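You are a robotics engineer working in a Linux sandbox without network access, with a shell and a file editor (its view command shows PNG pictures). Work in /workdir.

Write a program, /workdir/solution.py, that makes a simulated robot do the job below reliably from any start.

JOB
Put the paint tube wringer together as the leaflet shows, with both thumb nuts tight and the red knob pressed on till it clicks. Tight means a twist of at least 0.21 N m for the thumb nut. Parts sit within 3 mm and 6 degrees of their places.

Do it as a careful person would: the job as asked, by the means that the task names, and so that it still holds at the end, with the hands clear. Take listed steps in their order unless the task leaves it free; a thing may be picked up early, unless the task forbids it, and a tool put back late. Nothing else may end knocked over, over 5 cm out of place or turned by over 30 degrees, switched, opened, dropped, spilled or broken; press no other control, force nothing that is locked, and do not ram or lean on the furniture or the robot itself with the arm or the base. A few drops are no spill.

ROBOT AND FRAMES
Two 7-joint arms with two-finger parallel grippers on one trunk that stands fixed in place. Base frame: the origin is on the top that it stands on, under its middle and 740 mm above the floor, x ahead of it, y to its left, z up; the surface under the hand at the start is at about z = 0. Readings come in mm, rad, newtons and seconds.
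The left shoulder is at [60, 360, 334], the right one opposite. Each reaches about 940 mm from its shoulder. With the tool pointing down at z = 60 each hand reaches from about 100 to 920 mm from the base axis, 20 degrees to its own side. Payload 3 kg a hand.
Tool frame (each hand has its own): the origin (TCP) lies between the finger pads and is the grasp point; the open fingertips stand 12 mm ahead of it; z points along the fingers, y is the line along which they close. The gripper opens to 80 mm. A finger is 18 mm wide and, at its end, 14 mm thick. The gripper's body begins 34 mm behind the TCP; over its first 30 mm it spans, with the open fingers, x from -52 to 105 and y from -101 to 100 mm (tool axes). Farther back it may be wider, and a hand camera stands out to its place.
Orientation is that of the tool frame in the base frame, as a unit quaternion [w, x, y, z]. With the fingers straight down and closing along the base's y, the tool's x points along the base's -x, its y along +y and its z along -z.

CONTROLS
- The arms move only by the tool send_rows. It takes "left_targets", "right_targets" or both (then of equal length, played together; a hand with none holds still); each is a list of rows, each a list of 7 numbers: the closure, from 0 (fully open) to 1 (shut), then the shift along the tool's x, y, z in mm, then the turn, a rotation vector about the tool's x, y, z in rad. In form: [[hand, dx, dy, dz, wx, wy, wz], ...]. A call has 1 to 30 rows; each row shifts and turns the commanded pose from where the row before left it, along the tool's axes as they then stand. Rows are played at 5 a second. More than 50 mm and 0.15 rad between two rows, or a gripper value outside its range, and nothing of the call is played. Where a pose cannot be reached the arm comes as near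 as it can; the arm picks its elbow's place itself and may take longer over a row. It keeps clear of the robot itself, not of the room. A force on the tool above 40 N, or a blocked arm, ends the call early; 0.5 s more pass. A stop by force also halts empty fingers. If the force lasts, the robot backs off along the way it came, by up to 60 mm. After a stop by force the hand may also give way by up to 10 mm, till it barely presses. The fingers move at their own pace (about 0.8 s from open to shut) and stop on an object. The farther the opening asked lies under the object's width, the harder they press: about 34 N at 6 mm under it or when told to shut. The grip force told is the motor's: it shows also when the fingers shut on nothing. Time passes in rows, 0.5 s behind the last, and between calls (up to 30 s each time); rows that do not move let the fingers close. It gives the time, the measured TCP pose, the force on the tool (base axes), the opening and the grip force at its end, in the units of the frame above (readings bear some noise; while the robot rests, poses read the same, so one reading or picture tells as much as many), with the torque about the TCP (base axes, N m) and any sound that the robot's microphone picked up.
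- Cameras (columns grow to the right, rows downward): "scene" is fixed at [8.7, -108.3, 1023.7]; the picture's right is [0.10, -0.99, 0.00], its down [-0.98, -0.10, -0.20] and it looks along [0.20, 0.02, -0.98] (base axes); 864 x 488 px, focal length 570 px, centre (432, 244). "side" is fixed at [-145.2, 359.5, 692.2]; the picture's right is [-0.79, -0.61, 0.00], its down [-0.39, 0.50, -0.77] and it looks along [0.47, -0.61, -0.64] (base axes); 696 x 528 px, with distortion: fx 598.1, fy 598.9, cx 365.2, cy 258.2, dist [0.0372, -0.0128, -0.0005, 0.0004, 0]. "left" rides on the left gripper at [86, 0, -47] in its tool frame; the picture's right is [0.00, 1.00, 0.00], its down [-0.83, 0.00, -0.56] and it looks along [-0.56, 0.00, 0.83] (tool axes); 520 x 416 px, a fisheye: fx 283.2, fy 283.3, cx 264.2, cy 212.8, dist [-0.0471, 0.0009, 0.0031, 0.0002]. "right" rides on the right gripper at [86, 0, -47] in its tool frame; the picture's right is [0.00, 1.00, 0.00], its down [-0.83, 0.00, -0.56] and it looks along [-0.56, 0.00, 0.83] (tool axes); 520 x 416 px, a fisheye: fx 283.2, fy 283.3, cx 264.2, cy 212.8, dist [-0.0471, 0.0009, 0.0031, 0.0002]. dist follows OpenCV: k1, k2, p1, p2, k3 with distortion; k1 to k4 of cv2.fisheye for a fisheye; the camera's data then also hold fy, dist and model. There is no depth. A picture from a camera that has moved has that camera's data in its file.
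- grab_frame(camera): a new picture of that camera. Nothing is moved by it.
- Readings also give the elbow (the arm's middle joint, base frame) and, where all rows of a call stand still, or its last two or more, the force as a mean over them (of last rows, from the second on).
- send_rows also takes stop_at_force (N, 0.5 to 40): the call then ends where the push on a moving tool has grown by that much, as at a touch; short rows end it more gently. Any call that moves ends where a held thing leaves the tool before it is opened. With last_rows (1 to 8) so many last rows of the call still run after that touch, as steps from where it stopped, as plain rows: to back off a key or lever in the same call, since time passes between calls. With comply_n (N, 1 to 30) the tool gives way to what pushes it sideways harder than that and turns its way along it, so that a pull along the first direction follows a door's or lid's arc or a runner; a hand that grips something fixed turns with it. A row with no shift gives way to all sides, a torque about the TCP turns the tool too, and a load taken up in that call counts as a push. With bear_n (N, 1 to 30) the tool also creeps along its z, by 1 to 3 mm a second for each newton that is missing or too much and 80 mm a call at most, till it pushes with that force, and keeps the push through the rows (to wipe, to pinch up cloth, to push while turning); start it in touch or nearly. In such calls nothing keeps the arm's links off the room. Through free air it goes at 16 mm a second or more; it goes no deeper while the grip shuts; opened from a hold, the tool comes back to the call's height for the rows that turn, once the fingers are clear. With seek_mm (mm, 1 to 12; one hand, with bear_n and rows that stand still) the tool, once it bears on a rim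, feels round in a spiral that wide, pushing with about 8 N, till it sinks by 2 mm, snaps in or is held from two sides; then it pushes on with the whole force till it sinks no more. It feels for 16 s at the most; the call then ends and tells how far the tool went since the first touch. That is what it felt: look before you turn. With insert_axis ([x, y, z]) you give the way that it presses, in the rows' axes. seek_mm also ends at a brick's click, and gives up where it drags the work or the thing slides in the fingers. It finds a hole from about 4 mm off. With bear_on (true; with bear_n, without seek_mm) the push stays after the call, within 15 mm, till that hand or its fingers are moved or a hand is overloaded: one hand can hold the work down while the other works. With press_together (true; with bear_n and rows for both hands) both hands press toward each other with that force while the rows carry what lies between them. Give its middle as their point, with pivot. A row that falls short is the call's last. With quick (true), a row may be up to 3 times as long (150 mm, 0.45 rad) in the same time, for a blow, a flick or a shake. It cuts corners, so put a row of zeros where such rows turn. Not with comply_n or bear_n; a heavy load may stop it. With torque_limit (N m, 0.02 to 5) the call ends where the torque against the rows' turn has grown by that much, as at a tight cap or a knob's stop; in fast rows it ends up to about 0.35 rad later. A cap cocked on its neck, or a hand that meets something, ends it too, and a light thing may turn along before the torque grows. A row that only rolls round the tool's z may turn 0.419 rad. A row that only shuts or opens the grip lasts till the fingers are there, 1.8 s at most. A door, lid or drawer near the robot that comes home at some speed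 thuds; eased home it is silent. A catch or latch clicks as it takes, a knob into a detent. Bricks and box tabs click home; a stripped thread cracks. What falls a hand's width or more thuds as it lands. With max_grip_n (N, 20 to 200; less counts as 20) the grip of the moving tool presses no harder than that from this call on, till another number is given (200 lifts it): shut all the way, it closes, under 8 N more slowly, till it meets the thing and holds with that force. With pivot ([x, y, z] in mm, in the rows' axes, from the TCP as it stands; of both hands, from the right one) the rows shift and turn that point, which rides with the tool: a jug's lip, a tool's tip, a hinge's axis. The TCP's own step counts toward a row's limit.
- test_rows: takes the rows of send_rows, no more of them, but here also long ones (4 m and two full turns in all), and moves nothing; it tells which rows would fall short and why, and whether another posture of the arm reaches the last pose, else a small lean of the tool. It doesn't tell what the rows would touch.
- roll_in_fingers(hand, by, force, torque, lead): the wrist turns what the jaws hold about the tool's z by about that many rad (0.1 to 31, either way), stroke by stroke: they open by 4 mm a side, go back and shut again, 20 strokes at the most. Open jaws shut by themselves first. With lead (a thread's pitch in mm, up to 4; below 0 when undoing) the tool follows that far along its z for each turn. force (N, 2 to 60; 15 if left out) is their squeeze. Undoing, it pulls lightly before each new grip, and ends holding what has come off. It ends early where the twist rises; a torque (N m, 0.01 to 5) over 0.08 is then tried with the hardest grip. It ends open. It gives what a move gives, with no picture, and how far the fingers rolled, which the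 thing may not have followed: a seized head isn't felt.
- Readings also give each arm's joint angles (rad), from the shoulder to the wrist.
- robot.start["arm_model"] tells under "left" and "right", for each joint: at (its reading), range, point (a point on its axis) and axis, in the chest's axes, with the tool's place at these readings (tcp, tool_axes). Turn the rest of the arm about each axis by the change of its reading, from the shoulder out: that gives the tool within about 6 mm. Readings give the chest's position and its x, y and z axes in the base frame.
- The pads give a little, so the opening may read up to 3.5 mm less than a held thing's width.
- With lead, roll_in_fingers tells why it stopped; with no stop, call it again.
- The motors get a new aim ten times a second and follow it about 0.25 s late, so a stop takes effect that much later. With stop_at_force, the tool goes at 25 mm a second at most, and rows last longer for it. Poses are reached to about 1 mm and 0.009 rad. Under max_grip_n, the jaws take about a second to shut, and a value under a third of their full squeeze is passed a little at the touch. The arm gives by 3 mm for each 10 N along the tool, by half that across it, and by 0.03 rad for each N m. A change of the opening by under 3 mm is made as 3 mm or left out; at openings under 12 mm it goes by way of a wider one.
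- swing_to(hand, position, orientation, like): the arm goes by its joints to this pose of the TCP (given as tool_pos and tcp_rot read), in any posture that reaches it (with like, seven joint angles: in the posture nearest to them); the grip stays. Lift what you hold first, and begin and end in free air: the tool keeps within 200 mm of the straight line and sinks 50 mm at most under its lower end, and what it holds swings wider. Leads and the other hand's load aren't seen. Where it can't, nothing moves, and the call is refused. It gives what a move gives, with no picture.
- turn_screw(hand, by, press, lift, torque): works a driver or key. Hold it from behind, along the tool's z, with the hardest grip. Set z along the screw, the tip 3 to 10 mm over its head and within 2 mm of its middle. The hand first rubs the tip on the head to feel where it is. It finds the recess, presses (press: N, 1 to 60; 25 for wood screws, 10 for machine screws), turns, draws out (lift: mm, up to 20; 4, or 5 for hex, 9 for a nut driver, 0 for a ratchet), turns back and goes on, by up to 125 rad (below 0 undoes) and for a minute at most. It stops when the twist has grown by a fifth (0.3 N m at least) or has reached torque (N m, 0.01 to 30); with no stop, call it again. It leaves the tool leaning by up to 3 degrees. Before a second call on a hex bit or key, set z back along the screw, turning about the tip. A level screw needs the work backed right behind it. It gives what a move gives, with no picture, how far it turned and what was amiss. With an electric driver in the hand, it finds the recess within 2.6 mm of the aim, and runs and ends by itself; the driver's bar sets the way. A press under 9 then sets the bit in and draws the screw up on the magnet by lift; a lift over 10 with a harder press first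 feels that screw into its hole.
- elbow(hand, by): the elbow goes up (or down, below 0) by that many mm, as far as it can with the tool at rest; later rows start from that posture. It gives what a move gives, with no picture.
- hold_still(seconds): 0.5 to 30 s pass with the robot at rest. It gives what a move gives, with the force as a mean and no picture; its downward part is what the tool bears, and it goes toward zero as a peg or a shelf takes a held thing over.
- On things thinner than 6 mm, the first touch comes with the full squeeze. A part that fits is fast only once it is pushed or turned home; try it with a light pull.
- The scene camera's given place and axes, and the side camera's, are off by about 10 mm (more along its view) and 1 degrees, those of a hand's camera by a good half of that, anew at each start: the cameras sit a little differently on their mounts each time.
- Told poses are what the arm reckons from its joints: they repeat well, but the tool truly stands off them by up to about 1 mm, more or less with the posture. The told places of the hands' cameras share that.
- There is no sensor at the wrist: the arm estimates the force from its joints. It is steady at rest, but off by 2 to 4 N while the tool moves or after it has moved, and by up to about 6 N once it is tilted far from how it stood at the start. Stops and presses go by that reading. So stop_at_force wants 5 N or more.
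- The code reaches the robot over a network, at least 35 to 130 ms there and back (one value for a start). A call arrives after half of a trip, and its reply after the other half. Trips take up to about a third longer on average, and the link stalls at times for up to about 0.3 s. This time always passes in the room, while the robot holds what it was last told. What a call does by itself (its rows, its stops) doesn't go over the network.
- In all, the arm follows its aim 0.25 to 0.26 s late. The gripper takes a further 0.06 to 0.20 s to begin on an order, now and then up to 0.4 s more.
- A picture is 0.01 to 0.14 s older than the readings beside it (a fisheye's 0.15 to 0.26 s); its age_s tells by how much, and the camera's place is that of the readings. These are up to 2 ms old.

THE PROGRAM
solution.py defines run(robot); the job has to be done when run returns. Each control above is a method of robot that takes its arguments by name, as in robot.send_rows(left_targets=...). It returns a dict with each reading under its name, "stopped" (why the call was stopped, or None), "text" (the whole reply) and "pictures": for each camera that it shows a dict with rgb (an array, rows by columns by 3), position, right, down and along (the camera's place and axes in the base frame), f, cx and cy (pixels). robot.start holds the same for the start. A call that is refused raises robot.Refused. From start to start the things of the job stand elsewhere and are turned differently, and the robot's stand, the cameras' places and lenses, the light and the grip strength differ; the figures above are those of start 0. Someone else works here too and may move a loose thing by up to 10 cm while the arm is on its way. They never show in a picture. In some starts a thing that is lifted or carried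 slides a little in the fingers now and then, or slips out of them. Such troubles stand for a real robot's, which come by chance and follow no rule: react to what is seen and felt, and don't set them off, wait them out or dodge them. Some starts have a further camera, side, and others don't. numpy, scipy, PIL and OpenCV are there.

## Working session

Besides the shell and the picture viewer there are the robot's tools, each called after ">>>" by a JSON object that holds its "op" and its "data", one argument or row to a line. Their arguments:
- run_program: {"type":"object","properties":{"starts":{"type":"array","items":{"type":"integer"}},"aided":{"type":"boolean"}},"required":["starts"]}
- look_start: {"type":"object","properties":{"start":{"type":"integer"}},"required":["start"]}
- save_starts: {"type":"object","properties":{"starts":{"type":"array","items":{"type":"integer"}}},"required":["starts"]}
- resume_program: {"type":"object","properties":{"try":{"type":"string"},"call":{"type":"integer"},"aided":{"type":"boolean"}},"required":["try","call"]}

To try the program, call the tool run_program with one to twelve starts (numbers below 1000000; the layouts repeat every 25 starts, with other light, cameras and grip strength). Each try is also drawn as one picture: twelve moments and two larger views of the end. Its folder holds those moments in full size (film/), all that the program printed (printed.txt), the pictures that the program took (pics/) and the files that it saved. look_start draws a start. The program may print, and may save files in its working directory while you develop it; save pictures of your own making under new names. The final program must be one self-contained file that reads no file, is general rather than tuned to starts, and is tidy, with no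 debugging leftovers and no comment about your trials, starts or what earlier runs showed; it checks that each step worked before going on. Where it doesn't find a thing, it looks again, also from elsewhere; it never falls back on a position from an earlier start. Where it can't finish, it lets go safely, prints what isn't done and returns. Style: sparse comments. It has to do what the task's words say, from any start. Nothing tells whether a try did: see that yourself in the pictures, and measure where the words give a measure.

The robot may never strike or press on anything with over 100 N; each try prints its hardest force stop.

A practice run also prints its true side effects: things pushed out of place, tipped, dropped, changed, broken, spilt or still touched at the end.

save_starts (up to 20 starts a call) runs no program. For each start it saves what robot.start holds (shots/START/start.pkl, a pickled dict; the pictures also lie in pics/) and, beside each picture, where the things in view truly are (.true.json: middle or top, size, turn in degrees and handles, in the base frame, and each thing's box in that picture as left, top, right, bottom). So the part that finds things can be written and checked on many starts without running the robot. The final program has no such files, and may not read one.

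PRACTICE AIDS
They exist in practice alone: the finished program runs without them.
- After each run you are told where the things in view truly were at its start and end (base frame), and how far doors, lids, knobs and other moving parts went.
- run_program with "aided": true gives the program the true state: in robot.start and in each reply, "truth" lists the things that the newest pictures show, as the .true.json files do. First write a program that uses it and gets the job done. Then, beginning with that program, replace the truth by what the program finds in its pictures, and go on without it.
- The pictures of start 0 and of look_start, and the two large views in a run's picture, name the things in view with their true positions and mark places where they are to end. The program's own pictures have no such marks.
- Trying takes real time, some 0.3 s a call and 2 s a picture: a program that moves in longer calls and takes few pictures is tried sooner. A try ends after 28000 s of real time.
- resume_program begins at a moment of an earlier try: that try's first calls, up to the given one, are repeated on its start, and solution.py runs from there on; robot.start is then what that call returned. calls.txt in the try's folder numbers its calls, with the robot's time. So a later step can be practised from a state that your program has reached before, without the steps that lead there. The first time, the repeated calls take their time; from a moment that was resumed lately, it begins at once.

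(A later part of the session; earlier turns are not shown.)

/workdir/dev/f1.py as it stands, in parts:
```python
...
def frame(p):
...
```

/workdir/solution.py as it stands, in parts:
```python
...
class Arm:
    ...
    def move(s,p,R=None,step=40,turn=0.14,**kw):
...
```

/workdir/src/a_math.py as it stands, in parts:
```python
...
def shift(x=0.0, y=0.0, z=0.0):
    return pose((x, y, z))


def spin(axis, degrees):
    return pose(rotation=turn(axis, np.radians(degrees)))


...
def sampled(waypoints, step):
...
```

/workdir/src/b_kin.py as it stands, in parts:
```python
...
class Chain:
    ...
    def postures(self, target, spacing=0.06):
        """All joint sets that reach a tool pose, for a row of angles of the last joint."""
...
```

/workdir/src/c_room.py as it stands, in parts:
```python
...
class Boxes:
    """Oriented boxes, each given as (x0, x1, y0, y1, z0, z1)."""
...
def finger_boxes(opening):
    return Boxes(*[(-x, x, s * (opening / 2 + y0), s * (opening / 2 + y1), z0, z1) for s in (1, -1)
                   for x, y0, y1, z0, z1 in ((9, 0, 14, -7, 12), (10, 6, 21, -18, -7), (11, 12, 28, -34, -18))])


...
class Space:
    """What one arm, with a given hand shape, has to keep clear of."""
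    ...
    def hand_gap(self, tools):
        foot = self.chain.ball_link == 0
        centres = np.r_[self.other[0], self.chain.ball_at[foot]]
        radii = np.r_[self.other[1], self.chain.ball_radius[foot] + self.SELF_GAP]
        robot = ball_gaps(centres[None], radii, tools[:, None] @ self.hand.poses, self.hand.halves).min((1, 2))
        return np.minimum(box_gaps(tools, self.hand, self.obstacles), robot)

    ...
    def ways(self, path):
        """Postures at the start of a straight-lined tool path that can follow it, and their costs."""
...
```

```bash
cd /workdir; cat > src/e_shapes.py <<'E'
# ---------------------------------------------------------------- shapes

class Piece:
    """A convex prism over an outline; a rim is only an edge, such as the mouth of a hole."""

    def __init__(self, outline, low, high, along_y=False, smooth=False, rim=False):
        outline = np.asarray(outline, float)
        n = len(outline)
        side = np.roll(outline, -1, 0) - outline
        out = np.c_[side[:, 1], -side[:, 0], np.zeros(n)] / np.linalg.norm(side, axis=1)[:, None]
        out *= np.sign(((outline - outline.mean(0)) * out[:, :2]).sum())
        low, high = sorted((low, high))
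        a, b, up = np.c_[outline, np.full(n, low)], np.c_[outline, np.full(n, high)], np.tile(EZ, (n, 1))
        order = [0, 2, 1] if along_y else [0, 1, 2]
        self.rim = rim
        self.corners = np.r_[a, b][:, order]
        self.normals, self.levels = np.r_[out, [EZ, -EZ]][:, order], np.r_[(out * a).sum(1), high, -low]
        edges = [np.stack([b, np.roll(b, -1, 0), up if rim else out, up], 1)]
        if not rim:
            edges += [np.stack([a, np.roll(a, -1, 0), out, -up], 1), np.stack([a, b, out, np.roll(out, 1, 0)], 1)]
        self.edges = np.concatenate(edges)[..., order]
        self.smooth = (np.arange(len(self.edges)) >= 2 * n) & smooth


def ring(x, y, radius, n=24):
    angles = np.arange(n) * 2 * np.pi / n
    return np.c_[x + radius * np.cos(angles), y + radius * np.sin(angles)]


def cuboid(x0, x1, y0, y1, z0, z1):
    return Piece([(x0, y0), (x1, y0), (x1, y1), (x0, y1)], z0, z1)


def rod(x, y, radius, low, high, along_y=False):
    return Piece(ring(x, y, radius), low, high, along_y, smooth=True)


def hole(x, y, radius, level, along_y=False):
    return Piece(ring(x, y, radius, 16), level - 1, level, along_y, rim=True)


class Shape:
    """A union of pieces, with points spread along its outer edges."""

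    def __init__(self, pieces, step):
        self.solids = [piece for piece in pieces if not piece.rim]
        columns = []
        for piece in pieces:
            start, end = piece.edges[:, 0], piece.edges[:, 1]
            length = np.linalg.norm(end - start, axis=1)
            counts = np.maximum(1, np.round(length / step)).astype(int)
            edge = np.repeat(np.arange(len(counts)), counts)
            points = start[edge] + (end - start)[edge] * np.concatenate([(np.arange(n) + 0.5) / n for n in counts])[:, None]
            keep = np.ones(len(points), bool)
            for solid in self.solids:
                if solid is not piece and not piece.rim:
                    keep &= (points @ solid.normals.T - solid.levels).max(1) > 0.05
            edge = edge[keep]
            columns.append((points[keep], ((end - start) / length[:, None])[edge], piece.edges[edge, 2:], piece.smooth[edge]))
        self.points, self.tangents, self.faces, self.smooth = (np.concatenate(c) for c in zip(*columns))
        self.corners = np.concatenate([solid.corners for solid in self.solids])
        self.middle = (self.corners.min(0) + self.corners.max(0)) / 2
        self.radius = np.linalg.norm(self.corners - self.middle, axis=1).max()

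    def hides(self, points, eye):
        hidden = np.zeros(len(points), bool)
        rays = eye - points
        for solid in self.solids:
            slope = rays @ solid.normals.T
            with np.errstate(all='ignore'):
                t = (solid.levels - 0.08 - points @ solid.normals.T) / slope
            hidden |= np.where(slope < 0, t, 0).max(1) < np.where(slope > 0, t, 1).min(1)
        return hidden

    def facing(self, eye):
        front = np.einsum('nfi,ni->nf', self.faces, eye - self.points) > 0
        index = np.flatnonzero(np.where(self.smooth, front[:, 0] != front[:, 1], front.any(1)))
        return index[~self.hides(self.points[index], eye)]


# The frame's origin lies on the table under the middle of the rollers; y runs along them.
SIDES = (1, -1)
TOP, STUD_X, STUD_Y, STUD_TOP, PEG_X, PEG_Y, PEG_TOP = 91.0, 17.0, 45.0, 110.0, -43.0, 17.0, 57.3
FRAME_SHAPE = Shape(
    [cuboid(-71.7, 44.7, -74.9, 74.9, 0, 8.4), cuboid(-10.3, 10.3, 49.7, 53.6, 32, 56)]
    + [Piece([(t * 4.6, 8.4), (t * 4.6, TOP - 3), (t * 6.3, TOP), (t * 25.8, TOP), (t * 25.8, 8.4)], s * 40.4, s * 49.7, True)
       for s in SIDES for t in SIDES]
    + [piece for s in SIDES for piece in (
        cuboid(-4.6, 4.6, s * 40.4, s * 49.7, 8.4, 39.7), rod(s * STUD_X, s * STUD_Y, 3.1, TOP, STUD_TOP - 0.4),
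        rod(PEG_X, s * PEG_Y, 7.9, 8.4, 50), rod(PEG_X, s * PEG_Y, 2.2, 50, PEG_TOP))], 2.5)
FRAME_BOXES = Boxes((-72, 45, -75, 75, 0, 11), (-11, 11, 50, 54, 30, 57), *[span for s in SIDES for span in (
    (-26, 26, s * 40, s * 50, 0, TOP), (s * STUD_X - 3, s * STUD_X + 3, s * 42, s * 48, TOP, STUD_TOP + 1),
    (PEG_X - 8, PEG_X + 8, s * 9, s * 25, 0, 50), (PEG_X - 3, PEG_X + 3, s * 14, s * 20, 50, PEG_TOP))])
CRADLE_BOXES = Boxes((-50, 50, -49, 49, -24, -18), (-50, 50, 40, 49, -24, 3), (-50, 50, -49, -40, -24, 3))
CHOCK_BOXES = Boxes((-30, 30, -16, 44, -29, -24), (-30, 30, -16, -12.5, -29, -13), (-30, 30, 0.5, 13, -29, -5))
LEAFLET_BOXES = (Boxes((0, 8, -212, 212, 0, 312)).at(spin(EY, 31)) + Boxes((20, 200, -212, 212, 0, 30), (90, 200, -212, 212, 0, 150)))
MAST_BOXES = Boxes((-48, 48, -48, 48, 0, 40), (-110, 66, -32, 32, 40, 85), (-30, 30, -25, 25, 0, 1200))


E
cat > src/f_kinds.py <<'E'
# ---------------------------------------------------------------- the parts

def grip(point, yaw, lean, depth):
    """Tool pose with the given point that far ahead of the TCP; at yaw 0 the fingers close along y."""
    return shift(*point) @ spin(EZ, yaw) @ spin(EY, -lean) @ HAND_DOWN @ shift(z=-depth)


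def low_grip(x, y, yaw, lean, tip):
    """A grip whose fingertips end at the given height."""
    angle = np.radians(lean)
    return grip((x, y, tip + 6 * np.cos(angle) + 9 * abs(np.sin(angle))), yaw, lean, 6)


class Kind:
    """grips: (cost, tool pose, width) fit for mounting; loose_grips: only fit for shifting the part.
    pick_turns, seat_turns: (cost, turn) that leave the part as good as unchanged.
    entry: shifts from the seat back out into free air."""

    def __init__(self, name, colour, shape, boxes, grips, loose_grips, pick_turns, seat_turns, entry, rest=0.0):
        self.name, self.colour, self.shape, self.boxes = name, colour, shape, boxes
        self.grips, self.loose_grips = grips, loose_grips
        self.pick_turns, self.seat_turns, self.entry, self.rest = pick_turns, seat_turns, entry, rest


def leans(limit):
    return [(0.4 * (lean / 15) ** 2, lean) for lean in range(-limit, limit + 1, 15)]


HALF_TURNS = [(0, spin(EZ, 0)), (0, spin(EZ, 180))]
ROLLS = [((angle / 20) ** 2, spin(EY, angle)) for angle in (0, 10, -10, 20, -20, 32, -32, 45, -45)]


def roller(name, end, height):
    shape = Shape([rod(0, 0, 11.5, -35, 35, True), rod(0, 0, 3.8, 35, 49.2, True), rod(0, 0, 3.8, -end + 0.3, -35, True)], 2)
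    grips = [(abs(y) / 15 + abs(lean) / 15, grip((0, y, 0), yaw, lean, 5), 24)
             for yaw in (90, -90) for y in (0, 7, -7, 12, -12) for lean in (0, 8, -8, 20, -20)]
    loose = [(abs(y) / 15 + cost, grip((0, y, 0), yaw, lean, 4), 24)
             for yaw in (90, -90) for y in (0, 18, -18) for cost, lean in leans(45)]
    return Kind(name, 'steel', shape, Boxes((-12, 12, -35, 35, -12, 12), (-4, 4, -end, 49.5, -4, 4)),
                grips, loose, ROLLS, ROLLS, [shift(z=114 - height)], rest=12)


LONG_ROLLER = roller('long roller', 68.5, 44)
SHORT_ROLLER = roller('short roller', 49.5, 68)
BLOCK = Kind(
    'brass block', 'brass',
    Shape([cuboid(-9, 9, s * 5.35, s * 8.7, 0, 18) for s in SIDES] + [cuboid(-4.15, 4.15, -5.35, 5.35, 0, 18)], 1),
    Boxes((-9, 9, -8.6, 8.6, 0, 18)),
    [(cost, low_grip(0, 0, 0, lean, 7), 17) for cost, lean in leans(30)],
    [(cost + abs(askew) / 15, low_grip(0, 0, yaw + askew, lean, 3), 18 + abs(askew) / 4)
     for yaw in (0, 90) for askew in (0, 15, -15, 28, -28) for cost, lean in leans(60)],
    HALF_TURNS, HALF_TURNS, [shift(z=46)])
BRIDGE = Kind(
    'bridge plate', 'blue',
    Shape([Piece([(s * 19.5 + 6.6 * np.cos(a), t * 49.6 + 6.6 * np.sin(a))
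                  for k, (s, t) in enumerate(((1, 1), (-1, 1), (-1, -1), (1, -1)))
                  for a in np.pi / 2 * (k + np.arange(4) / 3)], 0, 7.8, smooth=True)]
          + [hole(s * STUD_X, s * STUD_Y, 3.2, 7.8) for s in SIDES], 2),
    Boxes((-26, 26, -56, 56, 0, 8)),
    [(2 * cost + abs(y) / 10, low_grip(0, y, 90, lean, 1.5), 52) for y in (0, 15, -15) for cost, lean in leans(30)],
    [(cost + abs(y) / 10, low_grip(0, y, 90, lean, 1.5), 52) for y in (0, 15, -15, 30, -30) for cost, lean in leans(45)],
    HALF_TURNS, HALF_TURNS, [shift(z=31)])
NUT = Kind(
    'thumb nut', 'black',
    Shape([rod(0, 0, 13.8, 4.5, 15), rod(0, 0, 7, 0, 4.5), hole(0, 0, 3.6, 15)], 1.2),
    Boxes((-14, 14, -14, 14, 0, 15)),
    [(0, low_grip(0, 0, 0, 0, 3), 28)],
    [(cost, low_grip(0, 0, 0, lean, 2), 28) for cost, lean in leans(60)],
    [(0, spin(EZ, a)) for a in range(0, 360, 15)], [(0, spin(EZ, a)) for a in range(0, 360, 15)], [shift(z=24)])
GUIDE = Kind(
    'tube guide', 'steel',
    Shape([cuboid(-26, 26, s * 24.9, s * 28, 0, 16) for s in SIDES] + [cuboid(-26, 26, -24.9, 24.9, 0, 6.2)]
          + [hole(0, s * PEG_Y, 3.1, 6.2) for s in SIDES], 1.6),
    Boxes((-26, 26, -28, 28, 0, 16)),
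    [(abs(lean) / 20 - x / 12, low_grip(x, 0, yaw, lean * s, tip), 56)
     for yaw, s in ((0, 1), (180, -1)) for x in (-5, -10, -15, -19) for lean in (0, 10, 20, 30) for tip in (5,)],
    [(cost + abs(x) / 10, low_grip(x, 0, 0, lean, 3), 56) for x in (0, 15, -15) for cost, lean in leans(45)]
    + [(cost + 1, low_grip(0, 0, 90, lean, 1.5), 52) for cost, lean in leans(45)]
    + [(cost + 3, low_grip(0, y, 0, lean, 7.5), 3) for y in (26.5, -26.5) for cost, lean in leans(45)],
    HALF_TURNS, HALF_TURNS[:1], [shift(z=11), shift(-15, 0, 11), shift(-17, 0, 24)])
KNOB = Kind(
    'red knob', 'red',
    Shape([rod(0, 0, 22.6, -11.8, 0, True), rod(0, 0, 8.9, 0, 14, True), hole(0, 0, 5, 14, True)], 1.6),
    Boxes((-24, 24, -12, 0, -24, 24), (-9, 9, 0, 14, -9, 9)),
    [(abs(lean - 25) / 20, grip((0, -8, 0), yaw, s * lean, 6), 47) for yaw, s in ((90, -1), (-90, 1))
     for lean in (10, 17, 25, 35, 45)],
    [(cost, grip((0, -9, 0), yaw, lean, 7), 47) for yaw in (90, -90) for cost, lean in leans(45)]
    + [(cost + 1, grip((0, -6, 18), yaw, lean, 5), 12) for yaw in (0, 180) for cost, lean in leans(45)],
    ROLLS, ROLLS, [shift(y=-32)], rest=23)

STEPS = [(LONG_ROLLER, shift(z=44)), (SHORT_ROLLER, shift(z=68)),
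         (BLOCK, shift(0, STUD_Y, 72)), (BLOCK, shift(0, -STUD_Y, 72)), (BRIDGE, shift(z=TOP)),
         (NUT, shift(STUD_X, STUD_Y, TOP + 8)), (NUT, shift(-STUD_X, -STUD_Y, TOP + 8)),
         (GUIDE, shift(PEG_X, 0, 50)), (KNOB, shift(0, -66, 44))]


class Part:
    def __init__(self, kind, place):
        self.kind, self.place, self.mounted = kind, place, False


E
cat > src/h_plan.py <<'E'
# ---------------------------------------------------------------- planning

LIFT = 70.0
PLAY = 6.0


class Move:
    """A way for one arm to go along a tool path, from its far end (path[0]) inward."""

    def __init__(self, cost, path, postures):
        self.cost, self.path, self.postures = cost, path, postures


class Room:
    def __init__(self, arms):
        self.arms = arms
        self.parts = []
        self.frame = self.leaflet = self.cradle = self.chock = None
        self.right_edge, self.far_edge = -760.0, 740.0

    def obstacles(self, without=None):
        boxes = MAST_BOXES + Boxes((-900, 1200, -1500, 1500, -100, -4), (self.far_edge, 1500, -1500, 1500, 0, 1500),
                                   (-900, 1500, -2000, self.right_edge, 0, 1500), (150, 800, 300, 1000, 0, 40),
                                   (420, 800, 330, 1000, 0, 270))
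        if self.leaflet is None:
            boxes += Boxes((500, 740, -760, 200, 0, 270), (380, 500, -760, 200, 0, 200))
        else:
            boxes += LEAFLET_BOXES.at(self.leaflet, 3)
        if self.frame is None:
            boxes += Boxes((0, 500, -900, 200, 0, 120))
        for place, fixture in ((self.frame, FRAME_BOXES), (self.cradle, CRADLE_BOXES), (self.chock, CHOCK_BOXES)):
            if place is not None:
                boxes += fixture.at(place)
        for part in self.parts:
            if part is not without and all(part is not arm.held for arm in self.arms):
                boxes += part.kind.boxes.at(part.place, 0 if part.mounted else 1)
        return boxes

    def space(self, arm, opening=None, without=None):
        hand = HAND_BODY + finger_boxes(arm.width if opening is None else opening)
        if arm.held and opening is None:
            hand += arm.held.kind.boxes.at(arm.in_hand)
        return Space(arm, next(other for other in self.arms if other is not arm), self.obstacles(without), hand)


def tightness(gap):
    return np.where(gap > 1.0, 5 * (1 - np.minimum(gap / 8, 1)) ** 2, np.inf)


def ranked_paths(space, paths):
    """(cost, path) pairs that the hand can follow, with the cost of tight spots added, cheapest first."""
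    poses = [sampled(path, 18) for _, path in paths]
    gaps = np.split(space.hand_gap(np.concatenate(poses)), np.cumsum([len(p) for p in poses])[:-1])
    costs = [cost + float(tightness(gap.min())) for (cost, _), gap in zip(paths, gaps)]
    return [(costs[i], paths[i][1]) for i in np.argsort(costs) if np.isfinite(costs[i])]


def best_moves(space, ranked, near=None):
    moves = []
    for cost, path in ranked:
        if moves and cost > min(move.cost for move in moves) - 0.5:
            break
        q, extra = space.ways(path)
        if len(q):
            if near is not None:
                extra = extra + 0.35 * np.linalg.norm(q - near, axis=1)
            moves.append(Move(cost + extra.min(), path, q[np.argsort(extra)]))
    return sorted(moves, key=lambda move: move.cost)


def pick_paths(place, kind, hold):
    return [(cost, [shift(z=LIFT) @ place @ twist @ hold, place @ twist @ hold]) for cost, twist in kind.pick_turns]


def seat_paths(seat, kind, hold):
    return [(cost, [seat @ out @ twist @ hold for out in kind.entry[::-1] + [np.eye(4)]]) for cost, twist in kind.seat_turns]


def plan_direct(room, arm, part, seat):
    """Grips that serve both to take the part and to mount it: (cost, hold, width, move)."""
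    kind, options, plans = part.kind, [], []
    spaces = {width: (room.space(arm, width + 2 * PLAY, part), room.space(arm, width + PLAY, part))
              for width in {width for _, _, width in kind.grips}}
    for cost, hold, width in kind.grips:
        picks = ranked_paths(spaces[width][0], pick_paths(part.place, kind, hold))
        seats = picks and ranked_paths(spaces[width][1], seat_paths(seat, kind, hold))
        if seats:
            options.append((cost + picks[0][0] + seats[0][0], cost, hold, width, picks, seats))
    for bound, cost, hold, width, picks, seats in sorted(options, key=lambda option: option[0]):
        if plans and bound > min(plan[0] for plan in plans) - 1:
            break
        picks = best_moves(spaces[width][0], picks)
        seats = picks and best_moves(spaces[width][1], seats)
        if seats:
            plans.append((cost + picks[0].cost + seats[0].cost, hold, width, picks[0], seats[0]))
    return sorted(plans, key=lambda plan: plan[0])


def plan_fetch(room, arm, part):
    plans = []
    for width in {width for _, _, width in part.kind.loose_grips}:
        space = room.space(arm, width + 2 * PLAY, part)
        paths = [(cost + extra, path) for cost, hold, w in part.kind.loose_grips if w == width
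                 for extra, path in pick_paths(part.place, part.kind, hold)]
        plans += [(move.cost, width, move) for move in best_moves(space, ranked_paths(space, paths))]
    return sorted(plans, key=lambda plan: plan[0])


E
cat > dev/build.sh <<'E'
#!/bin/bash
# usage: build.sh [extra.py]  -> solution.py ; always writes dev/sol.py
cd /workdir; cat src/*.py > dev/sol.py; cat dev/sol.py $1 > solution.py
E
chmod +x dev/build.sh; dev/build.sh
cat > dev/lay.py <<'E'
import json,glob,pickle,types
from sol import *
np.set_printoptions(precision=2,suppress=True,linewidth=200)
FR={0:(300,-150),1:(305,-355),2:(294,-246),3:(274,-264),4:(295,-343),5:(296.4,-249.5),6:(302,-372),7:(300,-176),8:(293,-245),9:(296,-360),10:(304,-240),11:(282,-406),12:(293,-351),13:(286,-266),14:(296,-246),15:(300,-359),16:(300,-349),17:(305,-360),18:(300,-230),19:(286,-330),20:(273,-247),21:(247,-405),22:(269,-145),23:(308,-354),24:(290,-384)}
KN={'long axle roller':LONG_ROLLER,'short axle roller':SHORT_ROLLER,'brass pressure block':BLOCK,'bridge plate':BRIDGE,'thumb nut':NUT,'tube guide':GUIDE,'red hand knob':KNOB}
def from_truth(t):
    k=KN[t['name']]; x,y,z=t['centre']
    if 'roller' in k.name: return k,shift(x,y,z)@spin(EZ,t['yaw'])@shift(y=9.5 if k is LONG_ROLLER else 0)
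    if k is KNOB: return k,shift(x,y,z)@spin(EZ,t['yaw']-90)@shift(y=-1)
    return k,shift(x,y,z-t['size'][2]/2)@spin(EZ,t['yaw']-90)
def things(s):
    th={}
    for f in glob.glob(f'/workdir/shots/{s%25}/pics/*.true.json'):
        for t in json.load(open(f))['things']: th[(t['name'],tuple(t['centre']))]=t
    return list(th.values())
def layout(s):
    d=pickle.load(open(f'/workdir/shots/{s}/start.pkl','rb')); rb=types.SimpleNamespace(start=d)
    arms=[Arm(rb,'right'),Arm(rb,'left')]; room=Room(arms)
    room.frame=shift(FR[s][0]+13.5,FR[s][1]); room.right_edge=-780 if s in(0,7,22) else -880 if FR[s][1]>-300 else -980
    room.leaflet=shift(480,-330)
    for t in things(s):
        if t['name'] in KN:
            k,p=from_truth(t); room.parts.append(Part(k,p))
            if k is KNOB: room.chock=p
            if k is SHORT_ROLLER: room.cradle=p@shift(28)
        elif t['name']=='wringer leaflet': room.leaflet=shift(*t['centre'][:2])@spin(EZ,t['yaw']+90)@shift(-96)
    return room
def park(arm):
    T=shift(400,250,400)@HAND_DOWN if arm.side=='left' else shift(330,-600,330)@spin(EZ,-40)@HAND_DOWN
    q=arm.chain.postures(T); arm.q=q[np.argmin(np.abs(q[:,2])+np.abs(q[:,4]))]; arm.tool=T
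E
cat > dev/p1.py <<'E'
from lay import *
import sys,time
for s in map(int,sys.argv[1:]):
    room=layout(s); R,L=room.arms; park(L); park(R); out=[]; t0=time.time()
    for kind,seat in STEPS:
        part=next(p for p in room.parts if p.kind is kind and not p.mounted); seat=room.frame@seat
        pl=plan_direct(room,R,part,seat)
        if pl: txt='%.0f%s'%(pl[0][0],('f' if pl[0][3].postures[0][5]<0 else '')+('F' if pl[0][4].postures[0][5]<0 else ''))
        else: txt='-'
        if not pl or pl[0][0]>9:
            l=plan_direct(room,L,part,seat); txt+=' L%.0f'%l[0][0] if l else ''
            for a in (R,L):
                f=plan_fetch(room,a,part); txt+=' %s~%.0f'%(a.side[0],f[0][0]) if f else ''
            keep=part.place; part.place=shift(300,-640,kind.rest); pl=plan_direct(room,R,part,seat); txt+=' S%.0f'%pl[0][0] if pl else ' S-'
        out.append(kind.name.split()[-1][:3]+':'+txt)
        part.place=seat; part.mounted=True
    print(s,' | '.join(out),'%.0fs'%(time.time()-t0),flush=True)
E
cd dev; export OMP_NUM_THREADS=1 OPENBLAS_NUM_THREADS=1; (python3 p1.py $(seq 0 12) > /tmp/o1 2>&1 & python3 p1.py $(seq 13 24) >/tmp/o2 2>&1; wait); cat /tmp/o1 /tmp/o2
```

```text
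0 rol:14 L14 r~4 l~4 S9 | rol:- r~4 l~5 S2 | blo:- r~0 l~0 S- | blo:- r~2 S- | pla:2fF | nut:- S2 | nut:5 | gui:3fF | kno:- r~2 l~2 S- 10s
1 rol:10f L12 r~2 l~1 S9 | rol:3fF | blo:- r~1 S- | blo:- S- | pla:4fF | nut:8fF | nut:6F | gui:11F r~0 S11 | kno:- r~1 l~1 S- 9s
2 rol:10f L11 r~1 l~1 S9 | rol:3fF | blo:- r~0 l~0 S- | blo:- r~0 S- | pla:2F | nut:- S3 | nut:- r~2 S6 | gui:4F | kno:- r~1 l~1 S- 10s
3 rol:- r~1 l~1 S- | rol:4fF | blo:- r~1 l~2 S- | blo:- r~3 S- | pla:3fF | nut:5F | nut:6F | gui:12F r~0 l~1 S12 | kno:- r~1 l~1 S- 10s
4 rol:10f L11 r~2 l~1 S9 | rol:6fF | blo:- r~0 S- | blo:- r~2 S- | pla:4fF | nut:5F | nut:6fF | gui:- r~0 S- | kno:- r~1 l~1 S- 9s
5 rol:10f L10 r~2 l~1 S9 | rol:4fF | blo:- r~5 l~5 S- | blo:- r~0 S- | pla:3fF | nut:- r~2 S3 | nut:6F | gui:6fF | kno:- r~1 l~1 S- 9s
6 rol:- r~3 l~1 S- | rol:7fF | blo:- r~2 S- | blo:- r~3 l~2 S- | pla:5fF | nut:5F | nut:- S7 | gui:12F r~0 S12 | kno:- r~1 l~1 S- 9s
7 rol:- r~1 l~1 S- | rol:- S3 | blo:- r~2 l~2 S- | blo:- S- | pla:2f | nut:- l~2 S2 | nut:5fF | gui:- r~9 S2 | kno:- r~3 l~3 S- 8s
8 rol:- r~1 l~1 S- | rol:3F | blo:- r~3 l~4 S- | blo:- r~6 l~6 S- | pla:3fF | nut:- r~2 l~1 S3 | nut:6F | gui:- r~2 l~2 S4 | kno:- r~1 l~1 S- 11s
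9 rol:11f L13 r~2 l~1 S9 | rol:4fF | blo:- r~2 l~2 S- | blo:- r~0 S- | pla:5F | nut:6fF | nut:- S6 | gui:- r~0 S- | kno:- r~1 l~1 S- 10s
10 rol:12f L10 r~1 l~1 S- | rol:4fF | blo:- r~0 l~0 S- | blo:- r~2 S- | pla:2fF | nut:- r~3 l~4 S- | nut:- r~3 l~8 S- | gui:4F | kno:- r~1 l~1 S- 8s
11 rol:11f r~2 l~1 S- | rol:4fF | blo:- r~1 S- | blo:- r~2 S- | pla:4F | nut:6fF | nut:6F | gui:- S12 | kno:- r~1 l~2 S- 8s
12 rol:12f L11 r~1 l~1 S9 | rol:4fF | blo:- r~0 S- | blo:- r~7 l~7 S- | pla:5F | nut:6F | nut:6F | gui:- r~0 S- | kno:- r~2 l~1 S- 8s
13 rol:11f L10 r~1 l~1 S9 | rol:3fF | blo:- S- | blo:- r~4 l~2 S- | pla:3fF | nut:6f | nut:- S6 | gui:8fF | kno:- r~1 l~1 S- 10s
14 rol:10 L10 r~1 l~1 S9 | rol:3F | blo:- r~0 l~0 S- | blo:- r~2 l~9 S- | pla:2F | nut:3f | nut:6F | gui:- l~8 S4 | kno:- r~1 l~1 S- 8s
15 rol:10f L12 r~2 l~1 S9 | rol:4fF | blo:- r~0 l~0 S- | blo:- r~1 l~1 S- | pla:5fF | nut:5F | nut:6F | gui:- r~1 S- | kno:- r~1 l~1 S- 9s
16 rol:11f r~2 l~1 S- | rol:3fF | blo:- r~2 S- | blo:- r~4 l~4 S- | pla:4F | nut:6F | nut:- r~3 S6 | gui:- r~0 l~1 S- | kno:- r~1 l~1 S- 9s
17 rol:10f L14 r~1 l~1 S9 | rol:3fF | blo:- r~1 S- | blo:- r~2 l~1 S- | pla:3F | nut:6fF | nut:- r~2 S6 | gui:11F r~2 S11 | kno:- r~1 l~1 S- 11s
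18 rol:- r~2 l~2 S- | rol:4fF | blo:- r~1 S- | blo:- r~13 l~3 S- | pla:2fF | nut:3 | nut:6F | gui:- r~6 l~7 S4 | kno:- r~1 l~1 S- 11s
19 rol:10 L11 r~2 l~1 S9 | rol:4fF | blo:- r~2 l~1 S- | blo:- r~1 S- | pla:5F | nut:5F | nut:6F | gui:9F r~0 S9 | kno:- r~1 l~1 S- 10s
20 rol:- r~1 l~1 S- | rol:3fF | blo:- r~0 S- | blo:- r~0 S- | pla:4fF | nut:7f | nut:7fF | gui:8F | kno:- r~1 l~1 S- 8s
21 rol:- r~2 l~2 S- | rol:7fF | blo:- r~1 l~0 S- | blo:- S- | pla:3fF | nut:7fF | nut:- S6 | gui:- r~2 S- | kno:- r~2 l~1 S- 9s
22 rol:- r~2 l~2 S- | rol:- r~3 l~2 S2 | blo:- r~0 l~1 S- | blo:- r~3 l~7 S- | pla:1f | nut:6f | nut:6F | gui:- r~3 l~2 S2 | kno:- r~1 l~1 S- 8s
23 rol:10 L12 r~1 l~1 S- | rol:3fF | blo:- r~0 S- | blo:- r~1 S- | pla:4F | nut:5F | nut:- r~1 S6 | gui:9F r~0 S10 | kno:- r~1 l~1 S- 11s
24 rol:- r~2 l~1 S- | rol:4fF | blo:- r~4 S- | blo:- r~0 S- | pla:5F | nut:6fF | nut:6F | gui:9fF r~3 S9 | kno:- r~2 l~1 S- 9s
```

```bash
cd /workdir; ls; wc -l src/*; cat dev/build.sh
```

```text
dev
out
pics
runs
shots
solution.py
src
start0
   84 src/a_math.py
  107 src/b_kin.py
  156 src/c_room.py
   81 src/d_arm.py
   99 src/e_shapes.py
  101 src/f_kinds.py
  108 src/h_plan.py
  736 total
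#!/bin/bash
# usage: build.sh [extra.py]  -> solution.py ; always writes dev/sol.py
cd /workdir; cat src/*.py > dev/sol.py; cat dev/sol.py $1 > solution.py
```

```bash
cd /workdir; cat src/a_math.py src/b_kin.py
```

```text
"""Puts the paint tube wringer together, guided by the hand cameras. Lengths are in mm."""
from itertools import product

import cv2
import numpy as np
from scipy.spatial.transform import Rotation

EX, EY, EZ = np.eye(3)
HAND_DOWN = np.diag([-1.0, 1.0, -1.0, 1.0])


class Failed(Exception):
    """A step did not work out."""


# ---------------------------------------------------------------- poses

def turn(axis, angle):
    x, y, z = axis / np.linalg.norm(axis)
    k = np.array([[0, -z, y], [z, 0, -x], [-y, x, 0]])
    angle = np.asarray(angle, float)[..., None, None]
    return np.eye(3) + np.sin(angle) * k + (1 - np.cos(angle)) * (k @ k)


def pose(position=(0, 0, 0), rotation=np.eye(3)):
    position = np.asarray(position, float)
    out = np.zeros(np.broadcast_shapes(position.shape[:-1], rotation.shape[:-2]) + (4, 4))
    out[..., :3, :3], out[..., :3, 3], out[..., 3, 3] = rotation, position, 1
    return out


def shift(x=0.0, y=0.0, z=0.0):
    return pose((x, y, z))


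def spin(axis, degrees):
    return pose(rotation=turn(axis, np.radians(degrees)))


def inverse(t):
    return np.linalg.inv(t)


def rotate(rotation, vector):
    return np.einsum('...ij,...j->...i', rotation, vector)


def carry(t, points):
    return np.asarray(points, float) @ t[:3, :3].T + t[:3, 3]


def rotvec(rotation):
    return Rotation.from_matrix(rotation).as_rotvec()


def nudge(step):
    return pose(step[:3], Rotation.from_rotvec(step[3:]).as_matrix())


def between(a, b, fraction):
    w = rotvec(a[:3, :3].T @ b[:3, :3])
    return pose(a[:3, 3] + fraction * (b[:3, 3] - a[:3, 3]),
                a[:3, :3] @ Rotation.from_rotvec(fraction * w).as_matrix())


def apart(a, b):
    """Distance and angle in degrees between two poses."""
    return (np.linalg.norm(a[:3, 3] - b[:3, 3]),
            np.degrees(np.linalg.norm(rotvec(a[:3, :3].T @ b[:3, :3]))))


def sampled(waypoints, step):
    out = [waypoints[0]]
    for a, b in zip(waypoints, waypoints[1:]):
        distance, angle = apart(a, b)
        n = max(1, int(np.ceil(max(distance, 2 * angle) / step)))
        out += [between(a, b, (i + 1) / n) for i in range(n)]
    return np.array(out)


def heading(t):
    return np.degrees(np.arctan2(-t[0, 1], t[1, 1]))


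# ---------------------------------------------------------------- kinematics

def angle_about(axis, a, b):
    return np.arctan2(np.cross(a, b) @ axis, (a * b).sum(-1) - (a @ axis) * (b @ axis))


def two_turns(outer, inner, a, b, branch):
    """Angles about two crossing axes that together take vector a to vector b."""
    c, normal = outer @ inner, np.cross(outer, inner)
    u = (c * (a @ inner) - b @ outer) / (c * c - 1)
    v = (c * (b @ outer) - a @ inner) / (c * c - 1)
    w = branch * np.sqrt(((a * a).sum(-1) - u * u - v * v - 2 * u * v * c) / (normal @ normal))
    middle = u[:, None] * outer + v[:, None] * inner + w[:, None] * normal
    return angle_about(outer, middle, b), angle_about(inner, a, middle)


class Chain:
    """One arm's joints, and the balls that stand for its links."""

    def __init__(self, start, side):
        model = start['arm_model'][side]
        chest = pose(start['chest position'], np.array(start['chest axes']).T)
        self.rest = np.array(model['at'])
        self.low, self.high = np.array(model['range']).T
        self.points = carry(chest, model['point'])
        self.axes = np.array(model['axis']) @ chest[:3, :3].T
        self.axes /= np.linalg.norm(self.axes, axis=1)[:, None]
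        self.tool = chest @ pose(model['tcp'], Rotation.from_matrix(np.array(model['tool_axes']).T).as_matrix())
        self.shoulder = self.points[1]
        self.foot = self.shoulder * [1, 1, 0]

        hand = 1 if side == 'right' else -1
        shoulder, elbow, wrist = self.points[[1, 3, 5]]
        across, bend, tilt = hand * self.axes[[1, 3, 5]]
        upper = (self.points[2] - shoulder) / np.linalg.norm(self.points[2] - shoulder)
        fore = self.axes[4] * np.sign(self.axes[4] @ (wrist - elbow))
        balls = [(0, self.foot + z * EZ, r) for z, r in ((15, 74), (55, 70), (95, 64), (135, 59), (175, 58), (210, 58))]
        balls += [(1, shoulder - z * EZ - y * across, 58) for z, y in ((85, 30), (45, 55), (0, 72), (0, 25))]
        balls += [(2, shoulder + z * upper + y * across, 58)
                  for z, y in ((0, 72), (0, 25), (50, 55), (100, 25), (150, 0), (200, 0))]
        balls += [(3, shoulder + 255 * upper + 20 * bend, 66), (3, elbow + 55 * bend, 62), (4, elbow - 55 * bend, 62)]
        balls += [(5, wrist - z * fore + y * tilt, r) for z, y, r in (
            (330, -20, 66), (270, 0, 60), (215, 10, 58), (165, 50, 45), (115, 80, 38), (65, 85, 40), (0, 75, 54))]
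        balls += [(6, wrist, 52)] + [(6, carry(self.tool, (0, 0, -z)), 50) for z in (165, 205, 245)]
        self.ball_link, self.ball_at, self.ball_radius = (np.array(column) for column in zip(*balls))
        self.trunk = np.flatnonzero(self.ball_link <= 2)
        self.far = np.flatnonzero(self.ball_link >= 5)[-7:]

    def links(self, q):
        out = [np.broadcast_to(np.eye(4), q.shape[:-1] + (4, 4))]
        for i, (point, axis) in enumerate(zip(self.points, self.axes)):
            rotation = turn(axis, q[..., i] - self.rest[i])
            out.append(out[-1] @ pose(point - rotation @ point, rotation))
        return np.stack(out, -3)

    def forward(self, q):
        return self.links(q)[..., 7, :, :] @ self.tool

    def balls(self, links):
        links = links[..., self.ball_link, :, :]
        return rotate(links[..., :3, :3], self.ball_at) + links[..., :3, 3]

    def margin(self, q):
        return np.minimum(q - self.low, self.high - q).min(-1)

    def postures(self, target, spacing=0.06):
        """All joint sets that reach a tool pose, for a row of angles of the last joint."""
        last = np.arange(self.low[6], self.high[6], spacing)
        wrist_branch, shoulder_branch = np.repeat([[1, 1, -1, -1], [1, -1, 1, -1]], len(last), axis=1)
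        d7 = np.tile(last, 4) - self.rest[6]
        (shoulder, elbow, wrist), axes = self.points[[1, 3, 5]], self.axes
        motion, unroll = target @ inverse(self.tool), turn(axes[6], -d7)
        outer = motion[:3, :3] @ unroll
        reach = shoulder - carry(motion, unroll @ (wrist - self.points[6]) + self.points[6])
        fore, upper = wrist - elbow, shoulder - elbow
        bent = angle_about(axes[3], upper, fore)
        with np.errstate(invalid='ignore'):
            cosine = (fore @ fore + upper @ upper - (reach ** 2).sum(-1)) / (2 * np.sqrt((fore @ fore) * (upper @ upper)))
            d4 = np.sign(bent) * np.arccos(cosine) - bent
            unbend = turn(axes[3], -d4)
            d5, d6 = two_turns(axes[4], axes[5], rotate(outer.transpose(0, 2, 1), reach), unbend @ upper - fore, wrist_branch)
            inner = outer @ turn(axes[5], -d6) @ turn(axes[4], -d5) @ unbend
            d1, d2 = two_turns(axes[0], axes[1], np.tile(axes[2], (len(d7), 1)), inner @ axes[2], shoulder_branch)
            d3 = angle_about(axes[2], axes[3], turn(axes[1], -d2) @ turn(axes[0], -d1) @ inner @ axes[3])
            middle = (self.low + self.high) / 2
            q = np.stack([d1, d2, d3, d4, d5, d6, d7], -1) + self.rest
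            q = (q - middle + np.pi) % (2 * np.pi) - np.pi + middle
            return q[self.margin(q) > 0]

    def follow(self, q, poses):
        """Joint sets along a row of tool poses, by least joint motion as the arm itself goes."""
        out = []
        for target in poses:
            for _ in range(2):
                links = self.links(q)
                tool = links[:, 7] @ self.tool
                axes = rotate(links[:, 1:, :3, :3], self.axes)
                points = rotate(links[:, 1:, :3, :3], self.points) + links[:, 1:, :3, 3]
                jacobian = np.concatenate([np.cross(axes, tool[:, None, :3, 3] - points) / 300, axes], -1)
                error = np.c_[(target[:3, 3] - tool[:, :3, 3]) / 300,
                              rotvec(target[:3, :3] @ tool[:, :3, :3].transpose(0, 2, 1))]
                square = jacobian.transpose(0, 2, 1) @ jacobian + 1e-5 * np.eye(6)
                q = q + rotate(jacobian, np.linalg.solve(square, error[..., None])[..., 0])
            out.append(q)
        return np.stack(out, 1)
```

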